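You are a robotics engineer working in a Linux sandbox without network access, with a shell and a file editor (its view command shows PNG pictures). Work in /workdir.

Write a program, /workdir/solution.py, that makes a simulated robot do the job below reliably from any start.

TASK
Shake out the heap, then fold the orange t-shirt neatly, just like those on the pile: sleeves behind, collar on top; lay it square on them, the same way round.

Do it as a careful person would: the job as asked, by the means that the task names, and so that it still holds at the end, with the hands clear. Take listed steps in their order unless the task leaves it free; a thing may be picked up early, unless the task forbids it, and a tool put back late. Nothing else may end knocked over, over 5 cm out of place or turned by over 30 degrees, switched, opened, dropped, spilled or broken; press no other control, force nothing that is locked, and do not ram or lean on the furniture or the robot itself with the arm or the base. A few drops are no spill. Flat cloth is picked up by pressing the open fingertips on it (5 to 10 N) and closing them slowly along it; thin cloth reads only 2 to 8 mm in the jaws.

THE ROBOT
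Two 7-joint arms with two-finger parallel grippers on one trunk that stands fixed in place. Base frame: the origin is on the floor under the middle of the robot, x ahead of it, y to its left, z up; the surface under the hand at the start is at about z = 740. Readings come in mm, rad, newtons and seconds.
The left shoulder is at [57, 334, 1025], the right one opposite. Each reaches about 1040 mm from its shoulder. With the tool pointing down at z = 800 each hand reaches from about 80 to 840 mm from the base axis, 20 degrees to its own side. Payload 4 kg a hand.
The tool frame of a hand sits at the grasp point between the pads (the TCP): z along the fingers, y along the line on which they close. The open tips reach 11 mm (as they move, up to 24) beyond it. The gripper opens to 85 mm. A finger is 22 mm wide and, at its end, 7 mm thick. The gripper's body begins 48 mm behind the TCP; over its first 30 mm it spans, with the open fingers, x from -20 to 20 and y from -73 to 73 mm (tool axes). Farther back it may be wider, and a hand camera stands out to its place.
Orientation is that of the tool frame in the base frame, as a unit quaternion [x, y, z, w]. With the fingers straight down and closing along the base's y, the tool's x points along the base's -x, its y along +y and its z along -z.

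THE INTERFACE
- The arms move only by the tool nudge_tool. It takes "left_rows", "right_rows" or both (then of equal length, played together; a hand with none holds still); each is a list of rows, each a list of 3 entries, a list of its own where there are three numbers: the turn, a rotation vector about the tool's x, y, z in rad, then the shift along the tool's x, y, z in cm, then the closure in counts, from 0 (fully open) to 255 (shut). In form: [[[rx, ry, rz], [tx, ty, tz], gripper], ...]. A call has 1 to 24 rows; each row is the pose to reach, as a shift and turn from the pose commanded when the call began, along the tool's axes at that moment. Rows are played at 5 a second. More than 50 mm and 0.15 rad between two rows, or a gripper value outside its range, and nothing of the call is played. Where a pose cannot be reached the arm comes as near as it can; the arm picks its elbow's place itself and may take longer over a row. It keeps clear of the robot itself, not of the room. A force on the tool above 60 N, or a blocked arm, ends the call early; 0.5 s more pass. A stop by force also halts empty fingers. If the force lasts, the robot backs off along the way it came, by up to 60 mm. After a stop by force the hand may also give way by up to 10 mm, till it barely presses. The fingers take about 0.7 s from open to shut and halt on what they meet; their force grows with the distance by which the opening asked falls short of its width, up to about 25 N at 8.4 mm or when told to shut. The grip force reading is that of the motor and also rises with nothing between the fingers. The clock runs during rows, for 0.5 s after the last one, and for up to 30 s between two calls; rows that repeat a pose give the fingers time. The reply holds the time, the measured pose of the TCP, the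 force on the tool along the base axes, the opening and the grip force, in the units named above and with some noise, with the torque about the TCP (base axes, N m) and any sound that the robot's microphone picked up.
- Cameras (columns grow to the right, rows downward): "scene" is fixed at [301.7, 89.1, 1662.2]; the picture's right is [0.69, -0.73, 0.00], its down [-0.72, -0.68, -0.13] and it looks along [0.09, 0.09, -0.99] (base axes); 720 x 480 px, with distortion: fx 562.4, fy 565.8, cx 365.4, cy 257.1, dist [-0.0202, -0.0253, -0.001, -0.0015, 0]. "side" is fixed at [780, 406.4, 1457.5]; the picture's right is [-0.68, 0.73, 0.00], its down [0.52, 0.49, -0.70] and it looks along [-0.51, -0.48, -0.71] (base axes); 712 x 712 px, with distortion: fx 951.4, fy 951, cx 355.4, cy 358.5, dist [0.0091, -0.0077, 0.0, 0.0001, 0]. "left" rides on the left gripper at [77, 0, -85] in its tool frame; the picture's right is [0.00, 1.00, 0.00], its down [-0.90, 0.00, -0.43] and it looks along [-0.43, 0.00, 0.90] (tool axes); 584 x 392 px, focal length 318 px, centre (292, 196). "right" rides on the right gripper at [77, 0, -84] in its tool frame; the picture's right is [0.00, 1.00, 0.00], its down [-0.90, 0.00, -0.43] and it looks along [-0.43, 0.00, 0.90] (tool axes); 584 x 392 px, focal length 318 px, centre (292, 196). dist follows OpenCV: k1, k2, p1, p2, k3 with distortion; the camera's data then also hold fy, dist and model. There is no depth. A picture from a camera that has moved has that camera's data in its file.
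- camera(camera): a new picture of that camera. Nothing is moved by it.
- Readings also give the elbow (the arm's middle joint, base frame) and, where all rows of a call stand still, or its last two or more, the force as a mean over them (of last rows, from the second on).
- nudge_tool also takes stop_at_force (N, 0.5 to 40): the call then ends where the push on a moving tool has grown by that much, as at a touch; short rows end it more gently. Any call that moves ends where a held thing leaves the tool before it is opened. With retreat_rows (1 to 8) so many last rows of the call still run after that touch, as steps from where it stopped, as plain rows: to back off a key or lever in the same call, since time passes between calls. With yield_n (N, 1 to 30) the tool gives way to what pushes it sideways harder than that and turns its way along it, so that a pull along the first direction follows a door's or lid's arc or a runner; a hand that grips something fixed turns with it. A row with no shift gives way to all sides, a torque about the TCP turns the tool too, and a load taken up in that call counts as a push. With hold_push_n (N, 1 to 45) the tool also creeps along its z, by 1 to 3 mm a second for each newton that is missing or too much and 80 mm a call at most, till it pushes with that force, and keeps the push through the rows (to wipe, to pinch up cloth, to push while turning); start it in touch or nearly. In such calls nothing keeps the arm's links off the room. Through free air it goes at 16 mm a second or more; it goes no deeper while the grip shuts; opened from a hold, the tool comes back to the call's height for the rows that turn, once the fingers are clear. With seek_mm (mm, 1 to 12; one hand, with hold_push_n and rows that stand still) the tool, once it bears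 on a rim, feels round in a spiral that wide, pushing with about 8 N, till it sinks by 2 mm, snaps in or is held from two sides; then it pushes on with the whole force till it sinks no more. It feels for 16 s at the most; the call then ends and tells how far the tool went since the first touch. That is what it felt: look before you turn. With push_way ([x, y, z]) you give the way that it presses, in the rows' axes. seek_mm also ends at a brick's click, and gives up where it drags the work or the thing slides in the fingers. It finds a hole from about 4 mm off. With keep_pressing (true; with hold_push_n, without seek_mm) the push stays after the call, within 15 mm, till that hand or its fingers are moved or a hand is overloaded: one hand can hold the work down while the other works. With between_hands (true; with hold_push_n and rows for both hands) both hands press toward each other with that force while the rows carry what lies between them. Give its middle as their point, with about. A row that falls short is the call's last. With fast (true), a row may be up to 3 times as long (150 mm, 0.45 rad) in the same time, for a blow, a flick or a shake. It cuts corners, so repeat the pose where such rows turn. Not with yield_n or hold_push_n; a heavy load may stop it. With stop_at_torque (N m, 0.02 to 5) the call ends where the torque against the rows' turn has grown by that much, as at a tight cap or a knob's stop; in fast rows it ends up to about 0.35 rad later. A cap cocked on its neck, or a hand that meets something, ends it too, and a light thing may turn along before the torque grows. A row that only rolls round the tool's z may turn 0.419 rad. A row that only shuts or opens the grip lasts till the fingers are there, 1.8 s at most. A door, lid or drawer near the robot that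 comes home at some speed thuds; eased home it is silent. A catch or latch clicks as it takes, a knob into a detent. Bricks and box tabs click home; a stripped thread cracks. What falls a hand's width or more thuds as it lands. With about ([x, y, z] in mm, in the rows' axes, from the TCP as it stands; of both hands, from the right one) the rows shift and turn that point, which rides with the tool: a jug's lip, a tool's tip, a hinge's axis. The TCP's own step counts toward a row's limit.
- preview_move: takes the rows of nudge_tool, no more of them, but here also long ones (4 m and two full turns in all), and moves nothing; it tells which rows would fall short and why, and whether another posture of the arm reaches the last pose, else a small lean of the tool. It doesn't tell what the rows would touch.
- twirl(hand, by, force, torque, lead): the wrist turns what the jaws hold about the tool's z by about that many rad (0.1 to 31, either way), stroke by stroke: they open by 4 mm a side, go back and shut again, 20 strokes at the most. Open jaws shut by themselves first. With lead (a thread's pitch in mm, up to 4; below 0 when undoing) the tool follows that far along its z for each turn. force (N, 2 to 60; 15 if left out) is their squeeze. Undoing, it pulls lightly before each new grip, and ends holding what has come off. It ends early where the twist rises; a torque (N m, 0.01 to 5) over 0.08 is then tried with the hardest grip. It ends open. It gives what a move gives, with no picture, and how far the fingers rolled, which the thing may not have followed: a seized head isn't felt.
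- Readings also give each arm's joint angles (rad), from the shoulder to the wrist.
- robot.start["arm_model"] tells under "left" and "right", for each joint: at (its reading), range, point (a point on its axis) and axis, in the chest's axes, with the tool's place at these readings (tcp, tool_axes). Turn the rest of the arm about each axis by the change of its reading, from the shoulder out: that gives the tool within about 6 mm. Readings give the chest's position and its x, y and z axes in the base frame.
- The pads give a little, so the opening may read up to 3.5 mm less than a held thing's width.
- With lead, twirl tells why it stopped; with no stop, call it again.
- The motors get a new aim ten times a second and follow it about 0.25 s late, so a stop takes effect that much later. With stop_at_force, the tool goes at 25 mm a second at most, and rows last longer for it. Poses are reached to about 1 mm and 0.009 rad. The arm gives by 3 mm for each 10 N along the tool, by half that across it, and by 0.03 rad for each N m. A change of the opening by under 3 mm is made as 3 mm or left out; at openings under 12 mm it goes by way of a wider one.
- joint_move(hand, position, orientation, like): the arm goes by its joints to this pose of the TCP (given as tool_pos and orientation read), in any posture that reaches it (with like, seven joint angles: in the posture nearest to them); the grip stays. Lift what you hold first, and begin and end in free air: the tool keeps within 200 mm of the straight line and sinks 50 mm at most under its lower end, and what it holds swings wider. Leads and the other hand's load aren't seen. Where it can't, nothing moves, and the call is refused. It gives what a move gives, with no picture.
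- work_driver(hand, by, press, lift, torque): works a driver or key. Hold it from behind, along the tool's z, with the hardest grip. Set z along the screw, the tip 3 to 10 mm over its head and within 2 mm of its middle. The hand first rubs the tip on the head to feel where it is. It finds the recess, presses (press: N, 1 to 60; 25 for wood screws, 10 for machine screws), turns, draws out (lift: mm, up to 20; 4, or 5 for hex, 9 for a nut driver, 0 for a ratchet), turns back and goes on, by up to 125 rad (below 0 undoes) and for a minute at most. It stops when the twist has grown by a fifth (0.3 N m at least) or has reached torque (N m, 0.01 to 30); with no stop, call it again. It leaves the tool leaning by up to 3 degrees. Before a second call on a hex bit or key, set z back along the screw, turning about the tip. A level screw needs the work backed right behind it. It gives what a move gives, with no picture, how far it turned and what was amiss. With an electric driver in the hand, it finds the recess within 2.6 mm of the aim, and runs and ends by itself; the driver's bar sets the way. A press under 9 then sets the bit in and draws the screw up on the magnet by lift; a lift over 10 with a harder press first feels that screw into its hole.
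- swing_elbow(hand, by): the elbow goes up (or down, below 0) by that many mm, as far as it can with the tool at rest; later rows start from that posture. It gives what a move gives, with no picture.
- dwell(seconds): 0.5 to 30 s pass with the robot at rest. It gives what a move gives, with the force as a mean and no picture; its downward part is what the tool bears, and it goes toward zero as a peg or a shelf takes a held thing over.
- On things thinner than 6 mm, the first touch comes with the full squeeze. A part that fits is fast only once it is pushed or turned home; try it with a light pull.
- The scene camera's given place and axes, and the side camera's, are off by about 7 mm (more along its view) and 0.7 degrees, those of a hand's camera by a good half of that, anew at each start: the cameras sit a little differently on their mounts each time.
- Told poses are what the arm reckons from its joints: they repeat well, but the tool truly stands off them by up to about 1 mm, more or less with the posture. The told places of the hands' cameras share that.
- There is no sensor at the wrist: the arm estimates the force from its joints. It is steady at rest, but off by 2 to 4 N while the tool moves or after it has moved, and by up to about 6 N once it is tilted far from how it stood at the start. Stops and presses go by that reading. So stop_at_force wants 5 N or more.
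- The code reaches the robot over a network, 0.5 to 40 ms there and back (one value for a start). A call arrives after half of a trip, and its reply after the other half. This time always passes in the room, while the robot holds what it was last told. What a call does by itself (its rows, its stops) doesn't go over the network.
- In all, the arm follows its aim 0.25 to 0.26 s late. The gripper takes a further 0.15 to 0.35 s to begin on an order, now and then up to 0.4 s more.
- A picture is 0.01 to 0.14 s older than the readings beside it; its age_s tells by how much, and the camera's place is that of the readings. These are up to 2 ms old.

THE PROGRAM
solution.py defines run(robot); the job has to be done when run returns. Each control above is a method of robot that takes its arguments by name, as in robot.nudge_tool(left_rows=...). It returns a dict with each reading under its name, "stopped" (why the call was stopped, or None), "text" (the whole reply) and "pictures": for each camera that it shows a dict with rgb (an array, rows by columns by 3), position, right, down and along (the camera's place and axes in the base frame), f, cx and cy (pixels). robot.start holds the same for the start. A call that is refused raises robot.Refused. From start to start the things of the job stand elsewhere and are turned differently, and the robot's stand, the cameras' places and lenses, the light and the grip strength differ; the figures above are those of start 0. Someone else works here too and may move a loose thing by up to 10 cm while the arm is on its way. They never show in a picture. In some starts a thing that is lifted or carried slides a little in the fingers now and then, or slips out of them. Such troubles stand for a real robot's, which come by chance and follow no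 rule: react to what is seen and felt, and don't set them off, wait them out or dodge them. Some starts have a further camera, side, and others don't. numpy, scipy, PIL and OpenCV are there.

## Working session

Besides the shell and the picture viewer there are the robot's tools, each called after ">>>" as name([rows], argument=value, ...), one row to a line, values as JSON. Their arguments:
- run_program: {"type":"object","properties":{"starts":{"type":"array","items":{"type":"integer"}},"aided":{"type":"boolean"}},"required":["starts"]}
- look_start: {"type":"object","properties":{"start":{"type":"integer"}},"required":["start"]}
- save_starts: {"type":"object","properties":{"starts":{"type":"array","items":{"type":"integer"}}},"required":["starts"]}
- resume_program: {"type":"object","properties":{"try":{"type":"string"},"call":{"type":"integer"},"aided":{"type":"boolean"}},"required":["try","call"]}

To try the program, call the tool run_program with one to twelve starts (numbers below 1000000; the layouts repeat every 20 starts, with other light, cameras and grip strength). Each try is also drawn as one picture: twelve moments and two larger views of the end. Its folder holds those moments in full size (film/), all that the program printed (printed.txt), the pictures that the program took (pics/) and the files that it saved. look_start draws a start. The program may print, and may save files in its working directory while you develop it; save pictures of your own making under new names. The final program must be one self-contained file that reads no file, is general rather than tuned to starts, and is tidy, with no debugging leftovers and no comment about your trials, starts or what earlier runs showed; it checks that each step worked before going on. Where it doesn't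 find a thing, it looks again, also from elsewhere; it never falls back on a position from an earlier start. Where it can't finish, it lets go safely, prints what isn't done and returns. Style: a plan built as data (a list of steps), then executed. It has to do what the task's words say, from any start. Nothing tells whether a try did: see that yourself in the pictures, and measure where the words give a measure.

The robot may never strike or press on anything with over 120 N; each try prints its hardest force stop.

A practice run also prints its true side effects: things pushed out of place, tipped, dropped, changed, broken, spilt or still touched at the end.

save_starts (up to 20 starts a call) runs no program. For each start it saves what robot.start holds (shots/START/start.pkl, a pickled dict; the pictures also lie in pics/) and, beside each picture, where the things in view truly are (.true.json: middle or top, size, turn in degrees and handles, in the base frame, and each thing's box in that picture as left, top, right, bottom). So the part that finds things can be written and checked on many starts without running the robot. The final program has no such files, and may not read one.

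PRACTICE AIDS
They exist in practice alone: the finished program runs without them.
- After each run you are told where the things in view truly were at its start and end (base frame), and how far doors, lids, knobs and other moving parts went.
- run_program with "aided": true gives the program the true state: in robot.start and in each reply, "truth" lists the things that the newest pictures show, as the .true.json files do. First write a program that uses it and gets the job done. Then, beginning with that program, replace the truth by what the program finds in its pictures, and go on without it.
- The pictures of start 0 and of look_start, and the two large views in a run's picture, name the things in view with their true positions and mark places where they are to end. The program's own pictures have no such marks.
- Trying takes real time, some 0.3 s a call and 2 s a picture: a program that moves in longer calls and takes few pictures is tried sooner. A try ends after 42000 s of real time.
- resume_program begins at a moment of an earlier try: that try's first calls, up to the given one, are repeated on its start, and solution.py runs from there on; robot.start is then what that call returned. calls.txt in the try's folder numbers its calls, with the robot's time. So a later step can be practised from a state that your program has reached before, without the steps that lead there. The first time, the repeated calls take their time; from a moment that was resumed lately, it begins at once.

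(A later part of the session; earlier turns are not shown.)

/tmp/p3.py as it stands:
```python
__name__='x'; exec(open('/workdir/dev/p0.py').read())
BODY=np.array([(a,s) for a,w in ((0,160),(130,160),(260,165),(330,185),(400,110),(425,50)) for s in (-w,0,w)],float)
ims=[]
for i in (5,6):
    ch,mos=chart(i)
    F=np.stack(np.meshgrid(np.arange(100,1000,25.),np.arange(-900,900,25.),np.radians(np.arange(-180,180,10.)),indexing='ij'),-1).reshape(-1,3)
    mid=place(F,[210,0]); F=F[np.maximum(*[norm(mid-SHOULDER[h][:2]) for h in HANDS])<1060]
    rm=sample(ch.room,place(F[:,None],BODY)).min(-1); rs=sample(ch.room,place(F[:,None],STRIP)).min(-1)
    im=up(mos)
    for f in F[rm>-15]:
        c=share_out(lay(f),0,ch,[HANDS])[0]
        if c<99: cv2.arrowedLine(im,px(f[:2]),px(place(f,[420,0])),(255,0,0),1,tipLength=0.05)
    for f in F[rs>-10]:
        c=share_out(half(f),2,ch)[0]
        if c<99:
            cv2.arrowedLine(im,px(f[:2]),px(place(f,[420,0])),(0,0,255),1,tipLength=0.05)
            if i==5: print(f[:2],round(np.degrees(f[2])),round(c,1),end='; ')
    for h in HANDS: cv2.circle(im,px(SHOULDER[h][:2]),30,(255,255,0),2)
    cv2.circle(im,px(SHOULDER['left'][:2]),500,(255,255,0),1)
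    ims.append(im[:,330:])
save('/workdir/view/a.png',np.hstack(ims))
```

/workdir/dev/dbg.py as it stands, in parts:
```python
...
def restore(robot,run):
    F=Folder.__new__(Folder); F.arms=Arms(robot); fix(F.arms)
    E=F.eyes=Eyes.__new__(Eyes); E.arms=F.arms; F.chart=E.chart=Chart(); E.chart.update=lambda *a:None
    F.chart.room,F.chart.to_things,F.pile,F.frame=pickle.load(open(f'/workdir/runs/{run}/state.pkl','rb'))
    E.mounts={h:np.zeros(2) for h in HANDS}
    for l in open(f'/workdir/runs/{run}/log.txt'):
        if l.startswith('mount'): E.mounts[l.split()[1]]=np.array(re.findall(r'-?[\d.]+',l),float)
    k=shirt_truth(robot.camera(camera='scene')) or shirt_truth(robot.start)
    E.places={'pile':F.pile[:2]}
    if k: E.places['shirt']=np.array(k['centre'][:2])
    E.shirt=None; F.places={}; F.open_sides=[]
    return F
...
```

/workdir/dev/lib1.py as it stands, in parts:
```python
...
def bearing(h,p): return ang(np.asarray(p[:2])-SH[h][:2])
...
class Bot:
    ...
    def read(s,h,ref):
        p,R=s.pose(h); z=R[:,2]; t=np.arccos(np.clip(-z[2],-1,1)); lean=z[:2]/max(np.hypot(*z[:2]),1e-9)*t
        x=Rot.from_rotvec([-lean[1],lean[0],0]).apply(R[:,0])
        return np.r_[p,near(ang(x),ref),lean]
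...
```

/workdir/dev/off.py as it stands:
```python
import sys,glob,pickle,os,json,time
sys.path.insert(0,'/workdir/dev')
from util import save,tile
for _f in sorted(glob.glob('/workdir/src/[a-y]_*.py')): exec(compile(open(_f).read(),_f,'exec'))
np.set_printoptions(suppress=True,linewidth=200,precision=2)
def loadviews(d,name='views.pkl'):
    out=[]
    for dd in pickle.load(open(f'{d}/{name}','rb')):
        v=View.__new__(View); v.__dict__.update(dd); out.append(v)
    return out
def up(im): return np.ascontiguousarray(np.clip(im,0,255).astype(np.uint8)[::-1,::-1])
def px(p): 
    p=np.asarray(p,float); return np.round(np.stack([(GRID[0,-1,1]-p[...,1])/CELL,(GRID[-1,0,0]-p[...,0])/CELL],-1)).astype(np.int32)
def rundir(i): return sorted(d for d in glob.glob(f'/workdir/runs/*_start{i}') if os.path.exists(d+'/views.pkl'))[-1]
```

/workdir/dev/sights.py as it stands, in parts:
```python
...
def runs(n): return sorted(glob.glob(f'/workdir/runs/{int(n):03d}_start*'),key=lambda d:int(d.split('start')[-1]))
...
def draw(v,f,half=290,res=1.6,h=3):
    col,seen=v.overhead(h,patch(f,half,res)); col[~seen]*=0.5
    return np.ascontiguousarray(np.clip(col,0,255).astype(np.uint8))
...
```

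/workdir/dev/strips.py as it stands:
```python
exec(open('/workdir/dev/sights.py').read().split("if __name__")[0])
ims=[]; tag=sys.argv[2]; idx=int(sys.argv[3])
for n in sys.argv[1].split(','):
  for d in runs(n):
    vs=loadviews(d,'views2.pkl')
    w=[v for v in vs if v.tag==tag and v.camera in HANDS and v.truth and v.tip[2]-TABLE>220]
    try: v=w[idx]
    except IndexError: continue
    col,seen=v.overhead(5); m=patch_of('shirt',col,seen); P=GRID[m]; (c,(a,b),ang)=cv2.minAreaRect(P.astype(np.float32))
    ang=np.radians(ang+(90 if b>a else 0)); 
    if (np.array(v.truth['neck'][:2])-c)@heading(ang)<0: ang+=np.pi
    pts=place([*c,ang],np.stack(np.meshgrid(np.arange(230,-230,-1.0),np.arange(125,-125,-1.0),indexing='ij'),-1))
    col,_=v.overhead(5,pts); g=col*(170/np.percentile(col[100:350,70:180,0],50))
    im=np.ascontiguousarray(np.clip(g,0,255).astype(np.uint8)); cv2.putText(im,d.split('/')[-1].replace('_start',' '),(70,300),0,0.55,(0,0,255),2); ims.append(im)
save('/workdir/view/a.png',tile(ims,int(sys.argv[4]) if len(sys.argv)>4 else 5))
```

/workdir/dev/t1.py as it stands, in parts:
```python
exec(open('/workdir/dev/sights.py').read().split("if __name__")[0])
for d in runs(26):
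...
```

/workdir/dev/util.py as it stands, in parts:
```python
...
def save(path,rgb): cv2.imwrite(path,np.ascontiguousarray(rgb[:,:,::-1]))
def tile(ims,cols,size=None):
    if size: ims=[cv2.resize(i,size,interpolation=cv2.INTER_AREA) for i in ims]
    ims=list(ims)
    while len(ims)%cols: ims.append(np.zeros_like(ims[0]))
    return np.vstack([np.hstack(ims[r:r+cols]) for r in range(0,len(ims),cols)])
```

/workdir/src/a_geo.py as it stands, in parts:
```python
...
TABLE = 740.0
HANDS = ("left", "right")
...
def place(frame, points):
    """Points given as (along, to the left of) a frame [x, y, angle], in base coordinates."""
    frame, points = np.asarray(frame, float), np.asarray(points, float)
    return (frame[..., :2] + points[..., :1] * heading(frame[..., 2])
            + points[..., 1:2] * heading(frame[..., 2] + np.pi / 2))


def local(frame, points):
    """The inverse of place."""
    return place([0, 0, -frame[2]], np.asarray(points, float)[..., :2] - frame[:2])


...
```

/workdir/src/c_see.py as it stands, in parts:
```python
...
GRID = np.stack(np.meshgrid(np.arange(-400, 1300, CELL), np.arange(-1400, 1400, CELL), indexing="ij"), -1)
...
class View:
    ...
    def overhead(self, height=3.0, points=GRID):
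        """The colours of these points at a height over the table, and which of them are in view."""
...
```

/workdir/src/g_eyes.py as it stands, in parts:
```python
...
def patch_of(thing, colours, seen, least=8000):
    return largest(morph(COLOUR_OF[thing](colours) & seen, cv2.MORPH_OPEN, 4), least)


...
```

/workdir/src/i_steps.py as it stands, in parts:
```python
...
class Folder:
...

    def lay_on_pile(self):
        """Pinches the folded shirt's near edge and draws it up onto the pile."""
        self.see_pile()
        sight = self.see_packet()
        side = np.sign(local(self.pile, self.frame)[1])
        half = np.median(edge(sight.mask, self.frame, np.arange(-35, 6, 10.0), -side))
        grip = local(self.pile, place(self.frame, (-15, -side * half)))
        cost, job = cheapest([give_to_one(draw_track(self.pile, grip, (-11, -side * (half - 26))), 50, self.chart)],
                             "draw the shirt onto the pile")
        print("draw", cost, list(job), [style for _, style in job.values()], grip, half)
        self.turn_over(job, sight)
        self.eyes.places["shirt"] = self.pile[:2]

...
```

View /workdir/view/a.png

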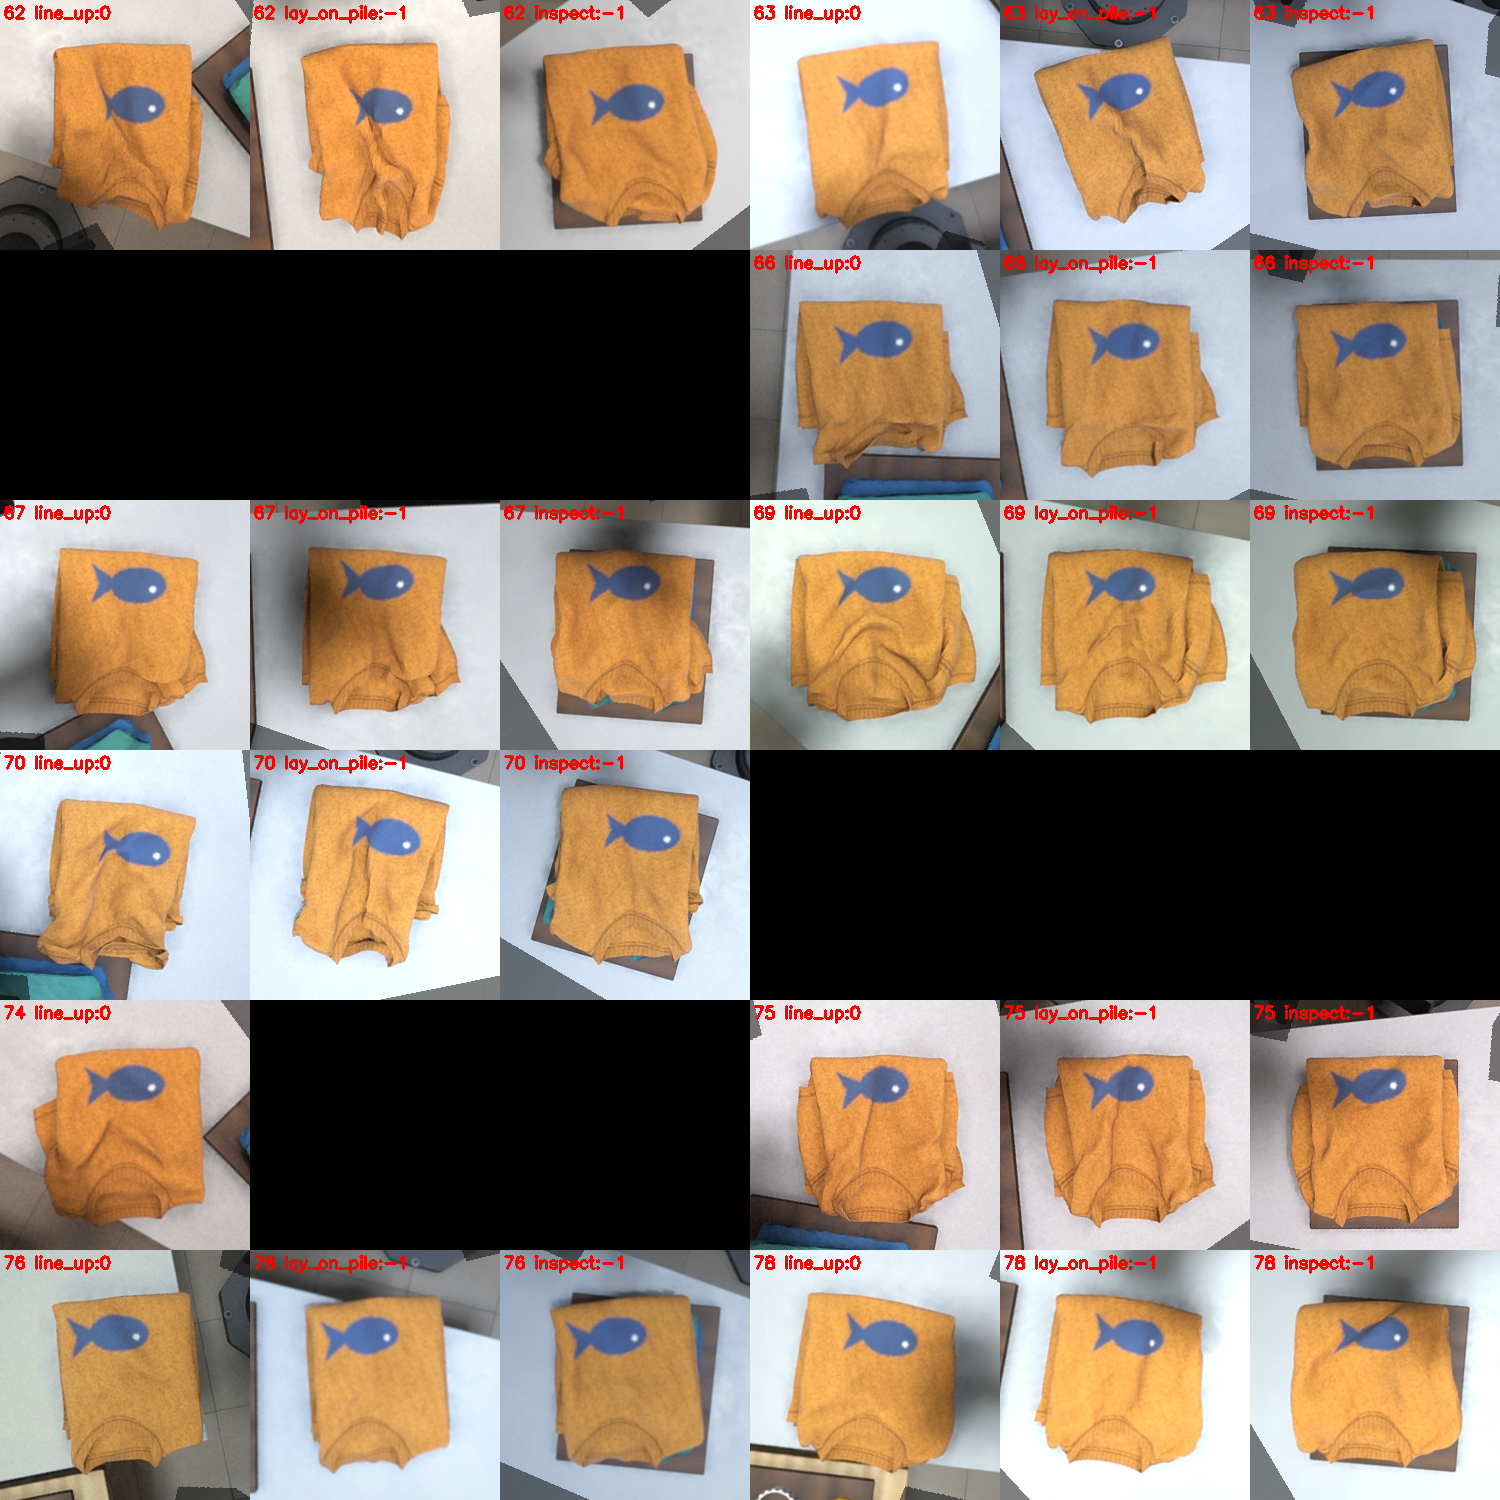

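```bash
cd /workdir; python dev/strips.py 30 make_room 0 6; cat dev/sights.py | head -40
```

```text
exec(open('/workdir/dev/off.py').read())
def patch(f,half,res):
    k=np.arange(half,-half,-res); return place(f,np.stack(np.meshgrid(k,k,indexing='ij'),-1))
def runs(n): return sorted(glob.glob(f'/workdir/runs/{int(n):03d}_start*'),key=lambda d:int(d.split('start')[-1]))
def wide(v): return v.camera in HANDS and v.picture['position'][2]>1100
def draw(v,f,half=290,res=1.6,h=3):
    col,seen=v.overhead(h,patch(f,half,res)); col[~seen]*=0.5
    return np.ascontiguousarray(np.clip(col,0,255).astype(np.uint8))
if __name__=='__main__':
    ims=[]
    for d in runs(sys.argv[1]):
        vs=loadviews(d,'views2.pkl')
        for tag in sys.argv[2].split(','):
            w=[v for v in vs if v.tag==tag and wide(v)]
            if not w: ims.append(np.zeros((363,363,3),np.uint8)); continue
            v=w[-1]; k=v.truth or [u.truth for u in vs if u.truth][-1]; H=np.array(k['own_corners'])[:2,:2]
            f=np.r_[k['centre'][:2],bearing(H[1]-H[0])-np.pi/2]; im=draw(v,f)
            cv2.putText(im,d.split('start')[-1]+' '+tag,(3,18),0,0.6,(255,0,0),2); ims.append(im)
    save('/workdir/view/a.png',tile(ims,int(sys.argv[3]) if len(sys.argv)>3 else 6))
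```

View /workdir/view/a.png

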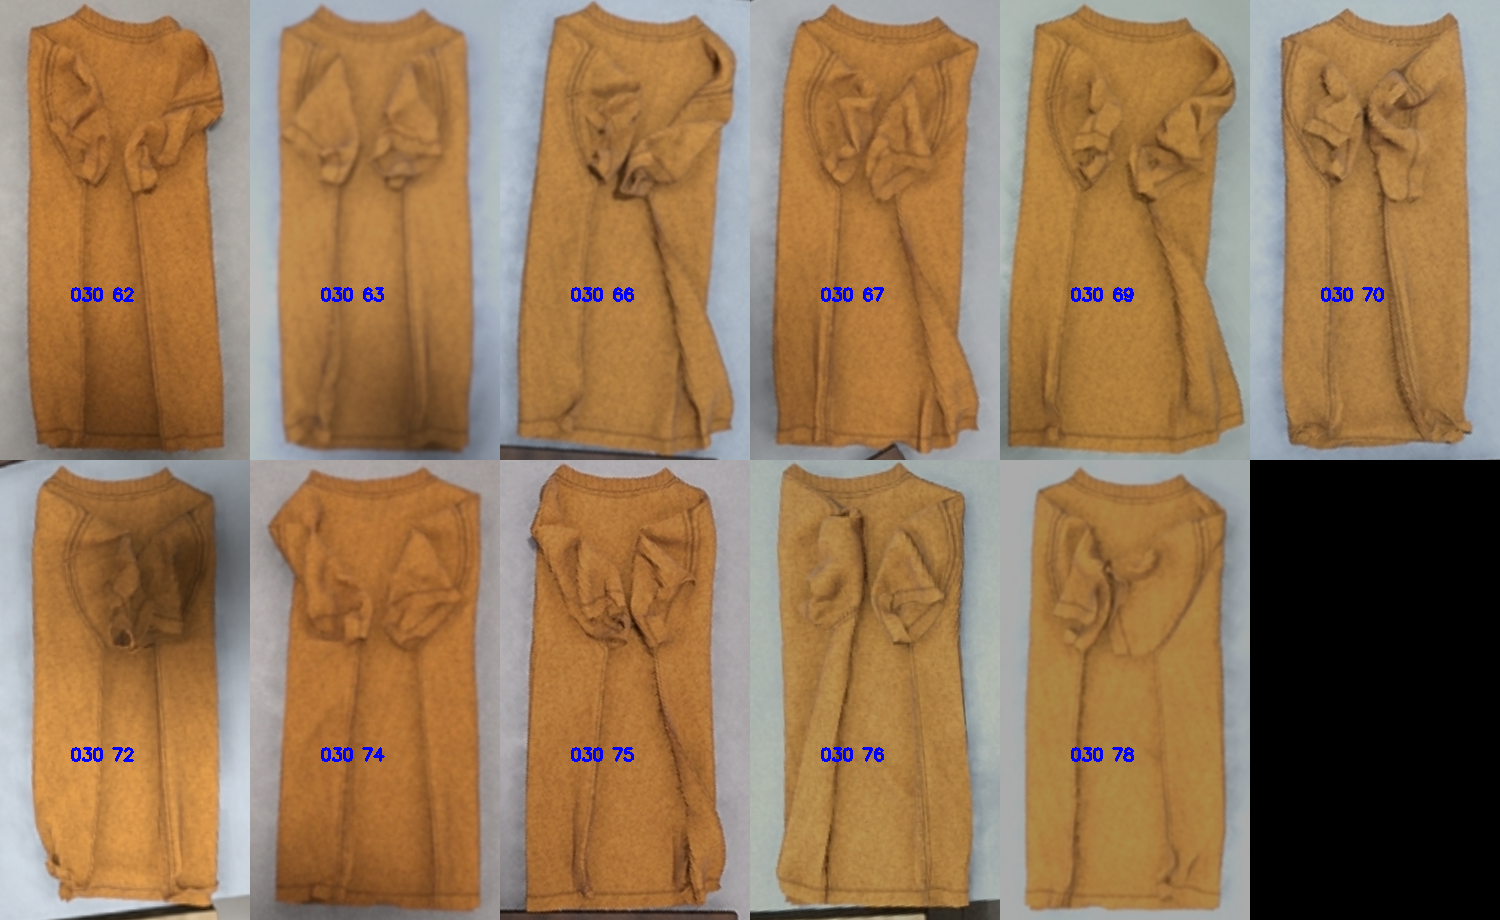

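```bash
cd /workdir; for s in 66 67 69 75 78 74; do echo S$s; grep -E "corner|both" runs/030_start$s/log.txt | cut -c1-200; done; cat > dev/seq.py <<'E'
exec(open('/workdir/dev/sights.py').read().split("if __name__")[0])
# usage: seq.py run tags starts half cols : all wide views of those steps, in the shirt's frame
ims=[]; N=int(os.environ.get('N',300)); half=int(sys.argv[4]); cols=int(sys.argv[5])
for d in runs(sys.argv[1]):
    s=d.split('start')[-1]
    if s not in sys.argv[3].split(','): continue
    vs=loadviews(d,'views2.pkl'); f=None; row=[]
    for v in vs:
        if v.tag in sys.argv[2].split(',') and v.camera in HANDS and v.truth and v.tip[2]-TABLE>220:
            k=v.truth; H=np.array(k['own_corners'])[:2,:2]
            if f is None: f=np.r_[k['centre'][:2],bearing(np.array(k['neck'][:2])-H.mean(0))]
            im=np.ascontiguousarray(draw(v,f,half,2*half/N,5)[:N,:N]); cv2.putText(im,s+' '+v.tag,(3,18),0,0.55,(255,0,0),2); row.append(im)
    ims+=(row+[np.zeros((N,N,3),np.uint8)]*cols)[:cols]
save('/workdir/view/a.png',tile(ims,cols))
E
N=370 python dev/seq.py 30 fold_side,make_room 66,67,69,62 260 4
```

```text
S66
both 100.0 None -1 [160. 207.] [91. 91.]
corner [106. 150. 134. 115.  99.  88.  88.  86.  86.  85.  83.  91.  88.]
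both 0.8369642029839115 [array([0.52, 0.  , 0.  , 0.45]), array([-3.14, -0.3 ,  0.  ,  0.45])] 1 [150. 194.] [83. 99.]
S67
both 100.0 None -1 [158. 205.] [91. 91.]
corner [101. 151. 133. 113.  97.  92.  92.  89.  89.  88.  88.  88.  90.]
both 0.5703197017411143 [array([0.26, 0.  , 0.  , 0.45]), array([ 2.88, -0.3 ,  0.  ,  0.45])] 1 [157. 215.] [83.  98.9]
S69
both 100.0 None -1 [162. 206.] [91. 91.]
corner [105. 151. 135. 118. 104.  92.  91.  90.  92.  91.  93.  97. 105.]
both 1.4148857769383265 [array([0.79, 0.  , 0.  , 0.45]), array([-2.88,  0.  ,  0.  ,  0.45])] 1 [158. 196.] [83.   97.55]
S75
both 100.0 None -1 [163. 193.] [91. 91.]
corner [117. 157. 148. 130. 113. 103. 100.  99.  98.  97.  99. 100.  99.]
both 1.7705245797922358 [array([0.79, 0.  , 0.  , 0.45]), array([-2.62,  0.3 ,  0.  ,  0.9 ])] 1 [160. 199.] [83.   89.24]
S78
both 100.0 None 1 [158. 198.] [91. 91.]
corner [ 97. 138. 113. 108. 103. 101.  98.  95.  93.  93.  91.  91.  92.]
both 1.1321072551745623 [array([0.  , 0.  , 0.  , 0.45]), array([2.36, 0.  , 0.  , 0.45])] -1 [159. 215.] [83.52 89.94]
S74
both 100.0 None -1 [162. 203.] [91. 91.]
corner [112. 113. 111. 110. 110. 107. 107. 104. 104. 103. 107. 108. 108.]
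both 0.9452745011899326 [array([2.62, 0.  , 0.  , 0.45]), array([-2.62,  0.3 ,  0.  ,  0.9 ])] 1 [159. 190.] [83.  85.9]
```

View /workdir/view/a.png

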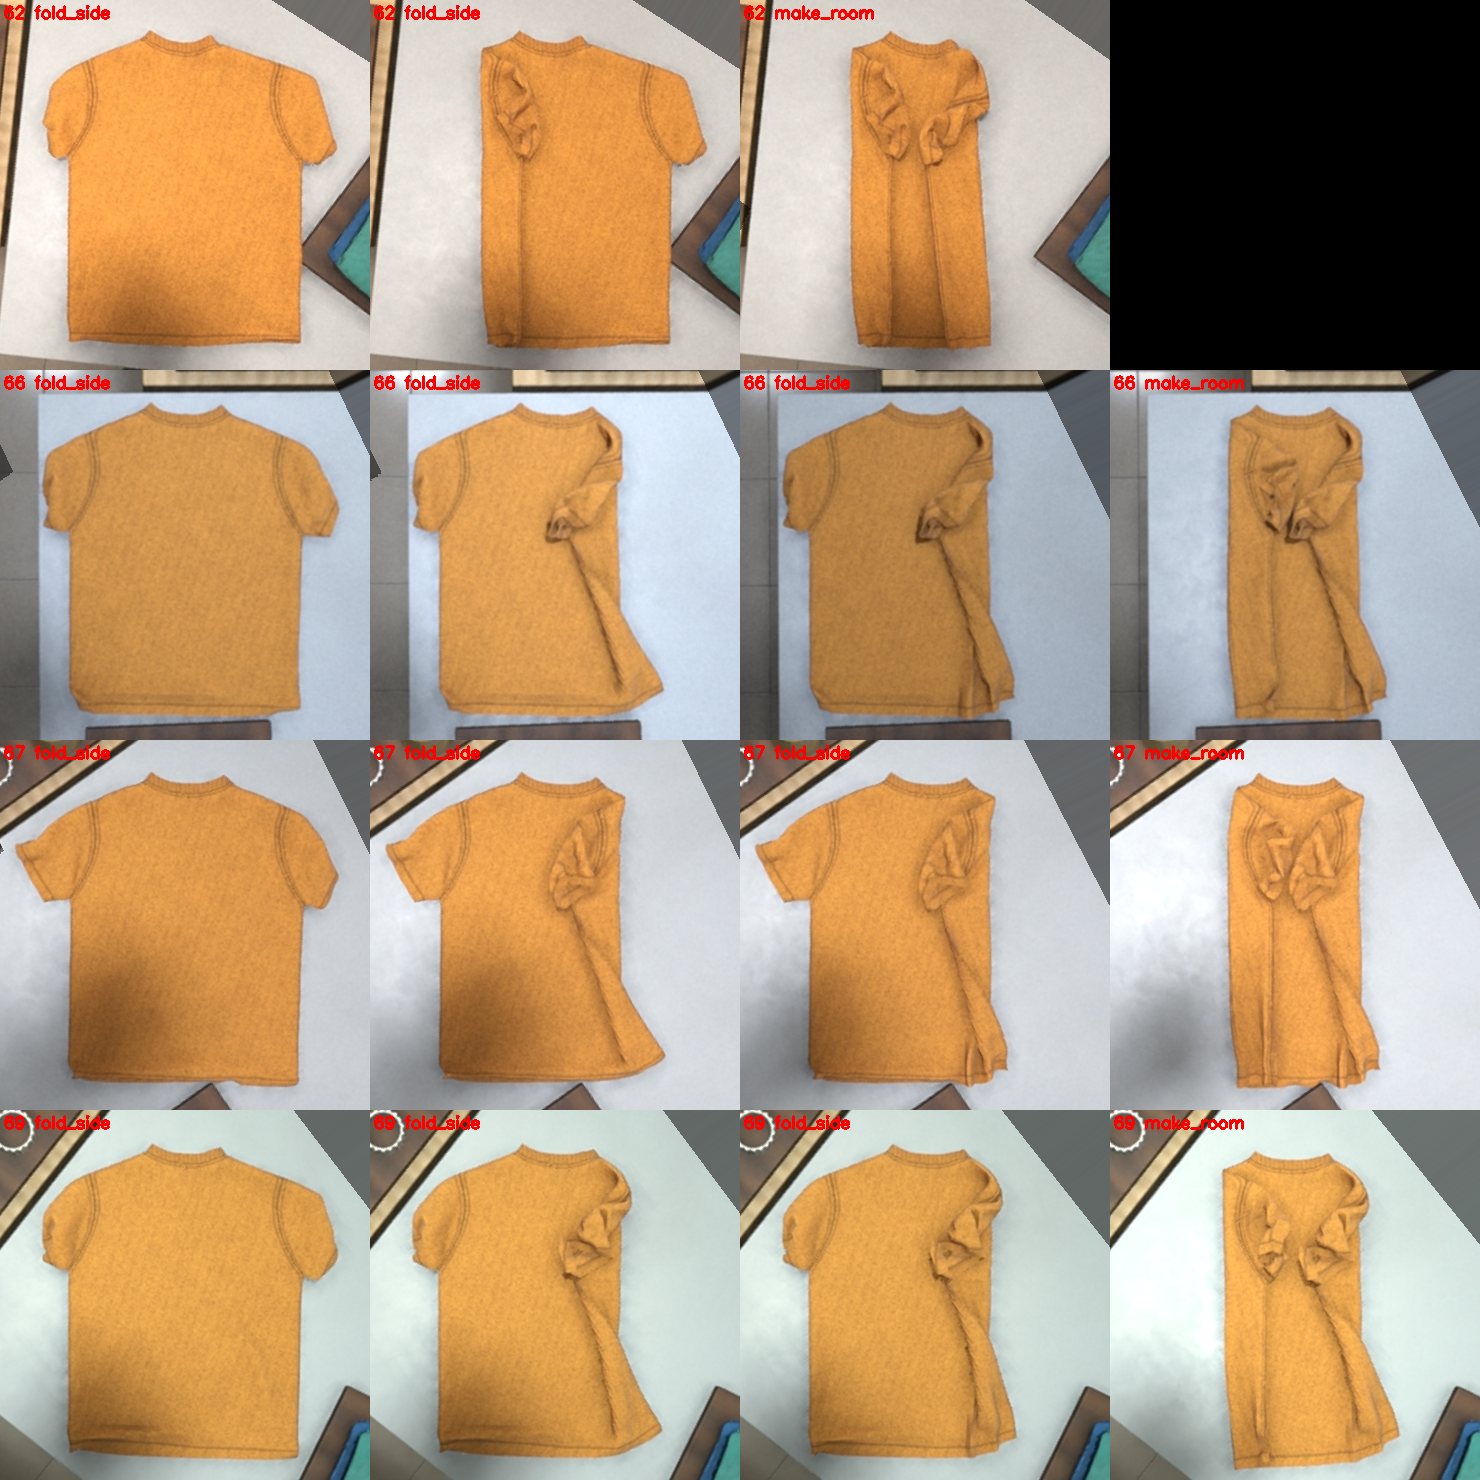

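```bash
cd /workdir; sed -n '/== line_up/,$p' runs/030_start74/log.txt | grep -v truth | cut -c1-190 | grep -E "beside|push|press|carry"; echo; for s in 62 63 66 67 69 70 75 76 78; do echo S$s $(grep -E "^beside" runs/030_start$s/log.txt | tail -1 | awk '{printf "%.0f %.0f %.1f",$2,$3,$4}') $(grep -E "^draw|^on pile" runs/030_start$s/log.txt | cut -c1-110); done; sed -n '/== line_up/,/== lay/p' runs/030_start62/log.txt runs/030_start63/log.txt | grep -E "beside|push|press|carry" | cut -c1-190
```

```text
beside -195.94631418946375 201.3037152973847 -138.1310728353407
push 1.0914030408760809 ['right'] [1.57 0.   0.   0.45] 14 [ 410.54 -574.67    4.      3.52] [ 624.3  -559.9    50.      5.94] 0.961703603146683
[ 17] press t 251.1 l p[ 382  429 1082] F[1.0, -0.8, -1.7] w85.2 r p[ 410 -576  746] F[-0.5, -0.6, 6.4] w76.8
[128] carry t 256.4 l p[ 382  429 1082] F[1.1, -1.1, -0.4] w85.2 r p[ 625 -560  745] F[-1.3, 2.7, 6.2] w77.6
beside -8.046394479529411 287.53347126523914 4.562036814026261
push 0.03035700336723168 ['right'] [0.26 0.   0.   0.45] 14 [ 616.57 -557.6     4.      6.02] [ 624.3  -559.9    50.      5.94] 0.026866359216718858
[ 16] press t 266.4 l p[ 382  429 1082] F[1.0, -0.4, -0.1] w85.2 r p[ 618 -558  748] F[-1.8, 1.5, 6.6] w76.4
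[ 62] carry t 269.4 l p[ 382  429 1082] F[0.4, -0.3, -0.2] w85.2 r p[ 625 -559  747] F[-2.8, 0.6, 9.9] w77.2
beside -1.0120672136727222 289.2465332346254 3.683050694914837
push 0.008537844182465955 ['right'] [0.26 0.   0.   0.45] 14 [ 623.77 -558.38    4.      6.  ] [ 624.3  -559.9    50.      5.94] 0.00535218039682792
[ 15] press t 278.0 l p[ 382  429 1082] F[0.5, -0.6, -1.3] w85.2 r p[ 625 -559  748] F[-2.3, 0.5, 7.7] w76.8
[ 59] carry t 280.9 l p[ 382  429 1082] F[0.7, -0.6, -1.3] w85.2 r p[ 626 -560  747] F[0.1, 0.6, 10.4] w77.2
beside 0.36444008031273256 290.17145571067533 -5.050411190507809
push 0.019648064272920845 ['right'] [0.26 0.   0.   0.45] 14 [ 625.38 -557.98    4.      5.85] [ 624.3  -559.9    50.      5.94] 0.007339419047220179
[ 11] press t 290.2 l p[ 382  429 1082] F[1.2, -1.0, -0.6] w85.2 r p[ 626 -558  748] F[-0.8, 3.0, 5.9] w77.2
[ 50] carry t 293.1 l p[ 382  429 1082] F[1.2, -1.1, -0.6] w85.2 r p[ 626 -560  747] F[1.2, 1.8, 8.7] w77.6
SETBACK the folded shirt did not come to lie beside the pile

S62 8 284 -3.1 draw 0.7111131268764052 ['right'] [array([-3.14, -0.3 , 0. , 0.45])] [-10.41 193.19] 92.0 on pile [-3.28 4.77] 8.835203419128456
S63 -3 290 0.6 draw 0.5236078853078314 ['right'] [array([0. , 0. , 0. , 0.45])] [-15.23 200.45] 89.0 on pile [-4.11 4.68] 1.899111916486302
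S66 1 288 -3.1 draw 0.5247131885153955 ['right'] [array([0. , 0. , 0. , 0.45])] [-20.22 183.69] 106.0 on pile [-1.57 -1.38] 2.714059157451785
S67 3 289 -0.1 draw 0.5441159028048084 ['right'] [array([0. , 0. , 0. , 0.45])] [-13.6 191.69] 97.0 on pile [-5.79 0.8 ] 8.04028768676455
S69 2 294 -1.4 draw 0.47878238892841274 ['right'] [array([0. , 0. , 0. , 0.45])] [-14.97 176.71] 118.0 on pile [-1.76 -3.78] 1.998211523272543
S70 -6 289 -0.7 draw 0.5387261058343509 ['right'] [array([0. , 0. , 0. , 0.45])] [-21.64 196.21] 92.0 on pile [-6.44 10.66] 7.483549442902703
S75 -3 282 -0.9 draw 0.6932954020325672 ['right'] [array([ 0. , -0.3 , 0. , 0.45])] [-18.72 173.62] 110.0 on pile [ 2.17 -1.89] -2.7943559291905755
S76 -2 285 0.9 draw 0.5099257874976453 ['right'] [array([0. , 0. , 0. , 0.45])] [-16.77 194.46] 91.0 on pile [-4. -6.51] 7.673781036841072
S78 -1 289 1.9 draw 0.5445476384132322 ['left'] [array([0. , 0. , 0. , 0.45])] [-13.59 182.73] 105.0 on pile [-1.5 -4.38] 6.471298401772804
beside -233.34086549796552 118.1432399048153 -128.95824076367555
push 1.9502932279244383 ['left'] [0.52 0.   0.   0.45] 14 [518.3  -24.02   4.     3.65] [798.49  45.21  50.     5.9 ] 1.739031310585316
[ 38] press t 263.6 l p[520 -25 749] F[-1.7, 3.2, 7.9] w76.4 r p[ 379 -429 1080] F[-1.6, -2.7, 1.4] w85.2
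[170] carry t 269.6 l p[798  45 748] F[-2.2, 4.0, 3.2] w80.0 r p[ 379 -429 1080] F[-1.3, -3.1, 1.6] w85.2
beside 8.251647816664331 283.53542915358247 -3.0669035436002092
beside 17.784488781943793 358.88825223178657 143.8669722841829
push 0.5854482255673256 ['left'] [-2.88  0.    0.    0.45] 14 [425.14  41.2    4.     2.91] [436.34 -31.02  50.     0.4 ] 0.4544278908781442
[ 21] press t 300.7 l p[426  40 749] F[-0.8, 0.6, 13.0] w77.4 r p[ 379 -430 1079] F[-1.2, -0.7, 1.3] w85.1
[151] carry t 306.1 l p[437 -29 742] F[0.8, 2.4, 8.2] w79.4 r p[ 379 -430 1079] F[-1.2, -0.7, 0.9] w85.1
beside -1.1216938644172245 286.31183114626606 17.121054119685773
push 0.29869623488120045 ['left'] [-1.83  0.    0.    0.45] 14 [435.96 -33.01   4.     0.7 ] [436.34 -31.02  50.     0.4 ] 0.2771561463729537
[ 16] press t 320.7 l p[437 -33 747] F[-0.8, 1.7, 9.3] w77.1 r p[ 379 -430 1080] F[0.3, -1.0, 1.3] w85.1
[ 60] carry t 323.6 l p[437 -33 746] F[-0.8, -0.6, 11.2] w77.4 r p[ 379 -430 1080] F[0.3, -0.9, 1.4] w85.1
beside -1.3975752224692854 287.2812659025449 3.4871881381557
push 0.14114421276730713 ['right'] [0.79 0.   0.   0.45] 14 [435.33 -32.23   4.     0.46] [436.34 -31.02  50.     0.4 ] 0.13483853072612711
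[ 17] press t 337.9 l p[ 382  429 1081] F[-1.5, -1.2, 1.9] w85.1 r p[437 -32 749] F[0.1, -1.7, 11.7] w77.1
[ 54] carry t 340.8 l p[ 382  429 1081] F[-1.6, -1.1, 2.0] w85.1 r p[437 -29 747] F[0.2, -2.8, 16.4] w78.4
beside -2.858453863518804 289.5686967274049 0.6452321176957256
```

```bash
cd /workdir; cat dev/off.py; cat > dev/finals.py <<'E'
exec(open('/workdir/dev/sights.py').read().split("if __name__")[0])
# usage: finals.py runs [cols] [tags]: last views of steps, in the pile's frame, with the pile's box and the 15 mm box
ims=[]; N=int(os.environ.get('N',340)); half=170
for n in sys.argv[1].split(','):
  for d in runs(n):
    vs=loadviews(d,'views2.pkl'); pile=pickle.load(open(d+'/state.pkl','rb'))[2]
    for tag in (sys.argv[3] if len(sys.argv)>3 else 'inspect').split(','):
        w=[v for v in vs if v.tag==tag and v.camera in HANDS and v.tip[2]-TABLE>220]
        if not w: continue
        v=w[-1]; f=pile.copy(); h=66
        if tag=='lay_on_pile':
            h=12; m=patch_of('shirt',*v.overhead(h)); f[:2]=place(pile,(0,288*np.sign(local(pile,GRID[m].mean(0))[1])))
        im=np.ascontiguousarray(draw(v,f,half,2*half/N,h)[:N,:N]); s=N/2/half
        for g,c in ((0,(0,0,255)),(15,(255,0,0))): cv2.rectangle(im,(int(N/2-(94.5+g)*s),int(N/2-(114+g)*s)),(int(N/2+(94.5+g)*s),int(N/2+(114+g)*s)),c,1)
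        cv2.putText(im,d.split('start')[-1],(3,18),0,0.6,(255,0,0),2); ims.append(im)
save('/workdir/view/a.png',tile(ims,int(sys.argv[2]) if len(sys.argv)>2 else 5))
E
N=250 python dev/finals.py 30 6 lay_on_pile,inspect
```

```text
import sys,glob,pickle,os,json,time
sys.path.insert(0,'/workdir/dev')
from util import save,tile
for _f in sorted(glob.glob('/workdir/src/[a-y]_*.py')): exec(compile(open(_f).read(),_f,'exec'))
np.set_printoptions(suppress=True,linewidth=200,precision=2)
def loadviews(d,name='views.pkl'):
    out=[]
    for dd in pickle.load(open(f'{d}/{name}','rb')):
        v=View.__new__(View); v.__dict__.update(dd); out.append(v)
    return out
def up(im): return np.ascontiguousarray(np.clip(im,0,255).astype(np.uint8)[::-1,::-1])
def px(p): 
    p=np.asarray(p,float); return np.round(np.stack([(GRID[0,-1,1]-p[...,1])/CELL,(GRID[-1,0,0]-p[...,0])/CELL],-1)).astype(np.int32)
def rundir(i): return sorted(d for d in glob.glob(f'/workdir/runs/*_start{i}') if os.path.exists(d+'/views.pkl'))[-1]
```

View /workdir/view/a.png

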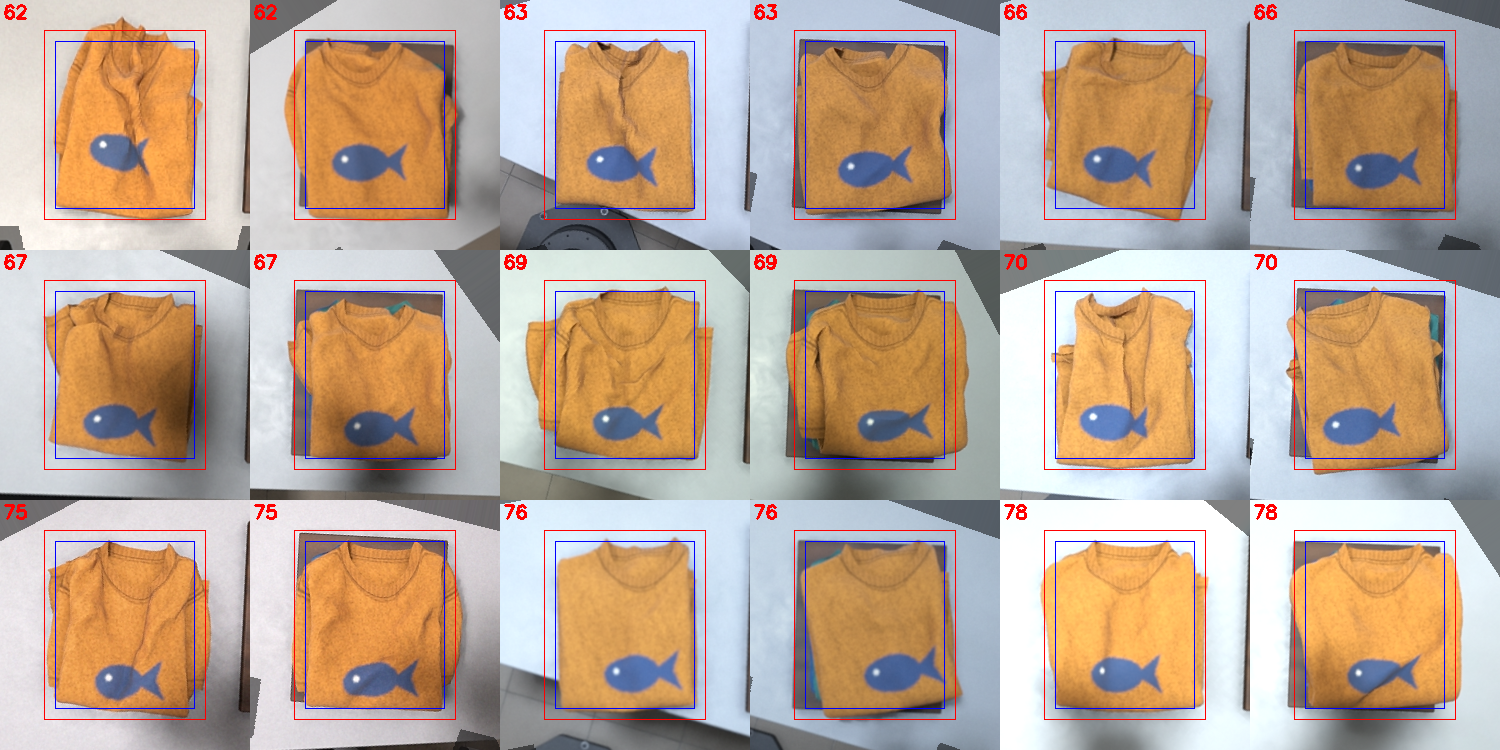

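```bash
cd /workdir; for d in runs/02[679]_* runs/030_*; do echo ${d#runs/} $(grep -E "^hem" $d/log.txt | sed -E 's/([0-9]\.[0-9])[0-9]{3,}/\1/g' | cut -c1-120) $(grep -E "^spread" $d/log.txt | sed -E 's/([0-9]\.[0-9])[0-9]{3,}/\1/g' | cut -c1-42); done | sed 's/_start/ /'; cat dev/p3.py
```

```text
026 21 hem [ 654.33 -108.75 1.5 ] 1.9 [-48.38 9.88] 0 spread 4.2 [ 694. -160. 1.68] [arra
026 22 hem [642.04 292.78 -1.57] 2.3 [-56.07 23.57] 0 spread 7.8 [614. 334. -1.47] [array([
026 23 hem [454.35 7.43 0.06] 2.4 [-33.12 -23.3 ] 0 spread 5.5 [386. 26. 0.07] [array([
026 24 hem [566.94 251.76 -1.64] 2.0 [-18.93 15.5 ] 3028 spread 2.5 [546. -94. 1.68] [array([
026 26 hem [ 554.19 -608.46 0.9 ] 2.7 [-24.36 -48.63] 0 spread 8.1 [ 466. -626. 0.84] [arra
026 27 hem [ 388.98 -396.97 -0.13] 4.0 [-5.02 3.03] 0 spread 6.8 [ 466. -600. 0.91] [arra
026 29 hem [ 545.52 -563.73 0.72] 1.6 [-12.48 -59.07] 0 spread 8.0 [ 440. -560. 0.56] [arra
026 32
026 34 hem [ 403.11 -506.05 0.1 ] 3.3 [-52.02 18.37] 0 spread 12.8 [ 374. -520. 0.21] [arr
026 35 hem [ 414.37 -598.87 0.63] 2.9 [-23.82 -29.74] 0 spread 8.6 [ 346. -640. 0.56] [arra
026 37 hem [ 453.42 -574.94 0.7 ] 1.5 [-15.53 -4.24] 0 spread 7.4 [ 400. -640. 0.7] [array([
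026 38 hem [485.5 596.72 -0.87] 1.3 [-38.43 24.63] 2920 spread 6.9 [694. 306. 2.44] [array([
027 40 hem [ 588.5 -130.75 1.36] 1.8 [-32.33 18.68] 0 spread 5.4 [ 600. -200. 1.47] [arra
027 41 hem [650.8 -90.54 1.5 ] 2.3 [-30.06 12.78] 0 spread 4.3 [ 694. -160. 1.68] [arra
027 42 hem [571.51 43.15 0.26] 1.8 [ 25.11 -54.77] 0 spread 10.5 [440. 80. 0.14] [array(
027 43 hem [489.26 7.31 0.08] 2.7 [ 1.7 -25.87] 0 spread 5.5 [386. 26. 0.07] [array([
027 44 hem [570.55 248.8 -1.69] 2.7 [-28.83 4.01] 0 spread 2.1 [560. 320. -1.75] [array([
027 46 hem [ 541.08 -593.47 0.87] 2.9 [-14.75 -37.07] 0 spread 7.5 [ 454. -626. 0.77] [arra
027 47 hem [ 374.21 -447.04 0.13] 1.8 [ 6.18 -22.01] 0 spread 6.5 [ 294. -440. 0.14] [arra
027 48 hem [ 573.13 -164.31 1.53] 2.1 [ 2.57 -23.58] 0 spread 2.1 [ 546. -266. 1.54] [arra
029 49 hem [ 528.89 -544.87 0.53] 1.5 [ 9.05 -19.62] 0 spread 10.4 [ 440. -586. 0.7] [array(
029 50 hem [ 586.46 -230.38 1.54] 2.8 [ -5.39 -42.8 ] 0 spread 5.4 [ 534. -320. 1.47] [arra
029 51 hem [ 684.74 -155.31 2.34] 1.9 [ 6.3 -29.43] 0 spread 3.8 [ 746. -226. 2.37] [arra
029 52 hem [471.27 352.4 -0.55] 2.7 [-31.8 22.05] 0 spread 5.7 [546. 520. -1.68] [array([
029 53 hem [ 585.61 -192.73 1.63] 2.0 [ 0.32 -29.11] 0 spread 3.2 [ 560. -294. 1.61] [arra
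029 54 hem [ 395.77 -549.8 0.23] 2.2 [ -8.3 -22.89] 0 spread 16.9 [ 374. -520. 0.21] [arr
029 55 hem [ 375.3 -567.4 0.57] 1.3 [-28.41 10.23] 0 spread 11.4 [ 320. -614. 0.56] [arr
029 56 hem [ 671.85 -172.56 1.5 ] 1.6 [-29.36 26.91] 0 spread 8.2 [ 706. -240. 1.68] [arra
029 57 hem [ 487.48 -586.84 0.7 ] 2.9 [ 5.12 -27.97] 0 spread 10.8 [ 400. -640. 0.7] [array(
029 58 hem [423.49 509.89 -0.76] 1.0 [-20.17 -28.72] 0 spread 8.0 [426. 626. -0.91] [array([
029 59
029 60 hem [ 697.26 -116.98 1.92] 1.0 [-36.73 47.47] 0 spread 8.6 [ 800. -200. 1.88] [arra
030 62 hem [540.64 90.34 0.08] 2.3 [-38.51 1.81] 0 spread 9.4 [480. 66. 0.21] [array([
030 63 hem [486.08 62.5 -0.27] 5.2 [-13.92 36.5 ] 0 spread 8.6 [426. 66. -0.14] [array([
030 65 hem [ 328.2 -682.13 0.51] 2.8 [-20.29 -37.82] 0
030 66 hem [ 552.11 -587.98 0.92] 1.3 [ -3.73 -29.19] 0 spread 12.9 [ 466. -640. 0.84] [arr
030 67 hem [ 424.97 -439.01 -0.24] 1.3 [ 10.79 -16.33] 0 spread 9.7 [ 466. -600. 0.91] [arra
030 69 hem [ 515.84 -544.78 0.51] 1.7 [ -1.97 -12.63] 0 spread 10.1 [ 454. -586. 0.7] [array(
030 70 hem [ 482.46 -251.62 1.3 ] 4.0 [-35.92 44.48] 0 spread 6.2 [ 520. -320. 1.47] [arra
030 72 hem [471.64 348.46 -0.54] 2.3 [-29.86 18.6 ] 0 spread 6.9 [440. 520. -1.68] [array([
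030 74 hem [ 414.09 -447.98 -0.2 ] 2.3 [-33.34 22.74] 0 spread 12.9 [ 360. -494. 0.07] [arr
030 75 hem [ 371.45 -578.97 0.58] 2.5 [-37.81 2.46] 0 spread 12.8 [ 320. -614. 0.56] [arr
030 76 hem [623.67 102.7 -1.53] 1.5 [ -1.29 -38.93] 0 spread 7.5 [680. 200. -1.68] [array([
030 78 hem [440.75 506.55 -0.78] 1.6 [ -5.43 -19.14] 0 spread 8.0 [400. 600. -0.84] [array([
__name__='x'; exec(open('/workdir/dev/p0.py').read())
P=pickle.load(open('/workdir/view/piles.pkl','rb'))
P.update({5:np.array([60,-860,-0.5]),6:np.array([365,-734,-0.66]),10:np.array([498,-463,-0.03]),12:np.array([421,-41,0.17]),18:np.array([720,140,0.65])})
r=lambda x:round(float(x),1)
for i in map(int,sys.argv[1:]):
    ch,mos=chart(i); t=time.time()
    W=work_places(ch,HANDS,P[i])
    pickle.dump(W,open(f'/workdir/view/W{i}.pkl','wb'))
    if not W: print(i,'none',f'{time.time()-t:.0f}s'); continue
    c,f=W[0]; hc,job=share_out(half_tracks(f),4,ch); t1=time.time()-t
    S=strip_places(ch,f) if hc>AWKWARD else []
    print(i,f'{t1:.0f}+{time.time()-t-t1:.0f}s',r(c),f[:2],round(np.degrees(f[2])),'room',round(sample(ch.room,place(f,FOOTPRINT)).min()),'lay',r(share_out(lay_tracks(f,145,HEM_LAY),0,ch,[HANDS])[0]),'half',r(hc),'sides',[r(side_cost(f,g,ch)) for g in (1,-1)],
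      S and ('slide',r(S[0][0]),(place(S[0][1],(215,0))-place(f,(215,0))).round(),r(S[0][1][2]-f[2]),r(share_out(half_tracks(S[0][1]),4,ch)[0]),r(share_out([push_track(np.linspace(f,S[0][1],5),a,1.5) for a in (90,340)],0,ch)[0])),flush=True)
```

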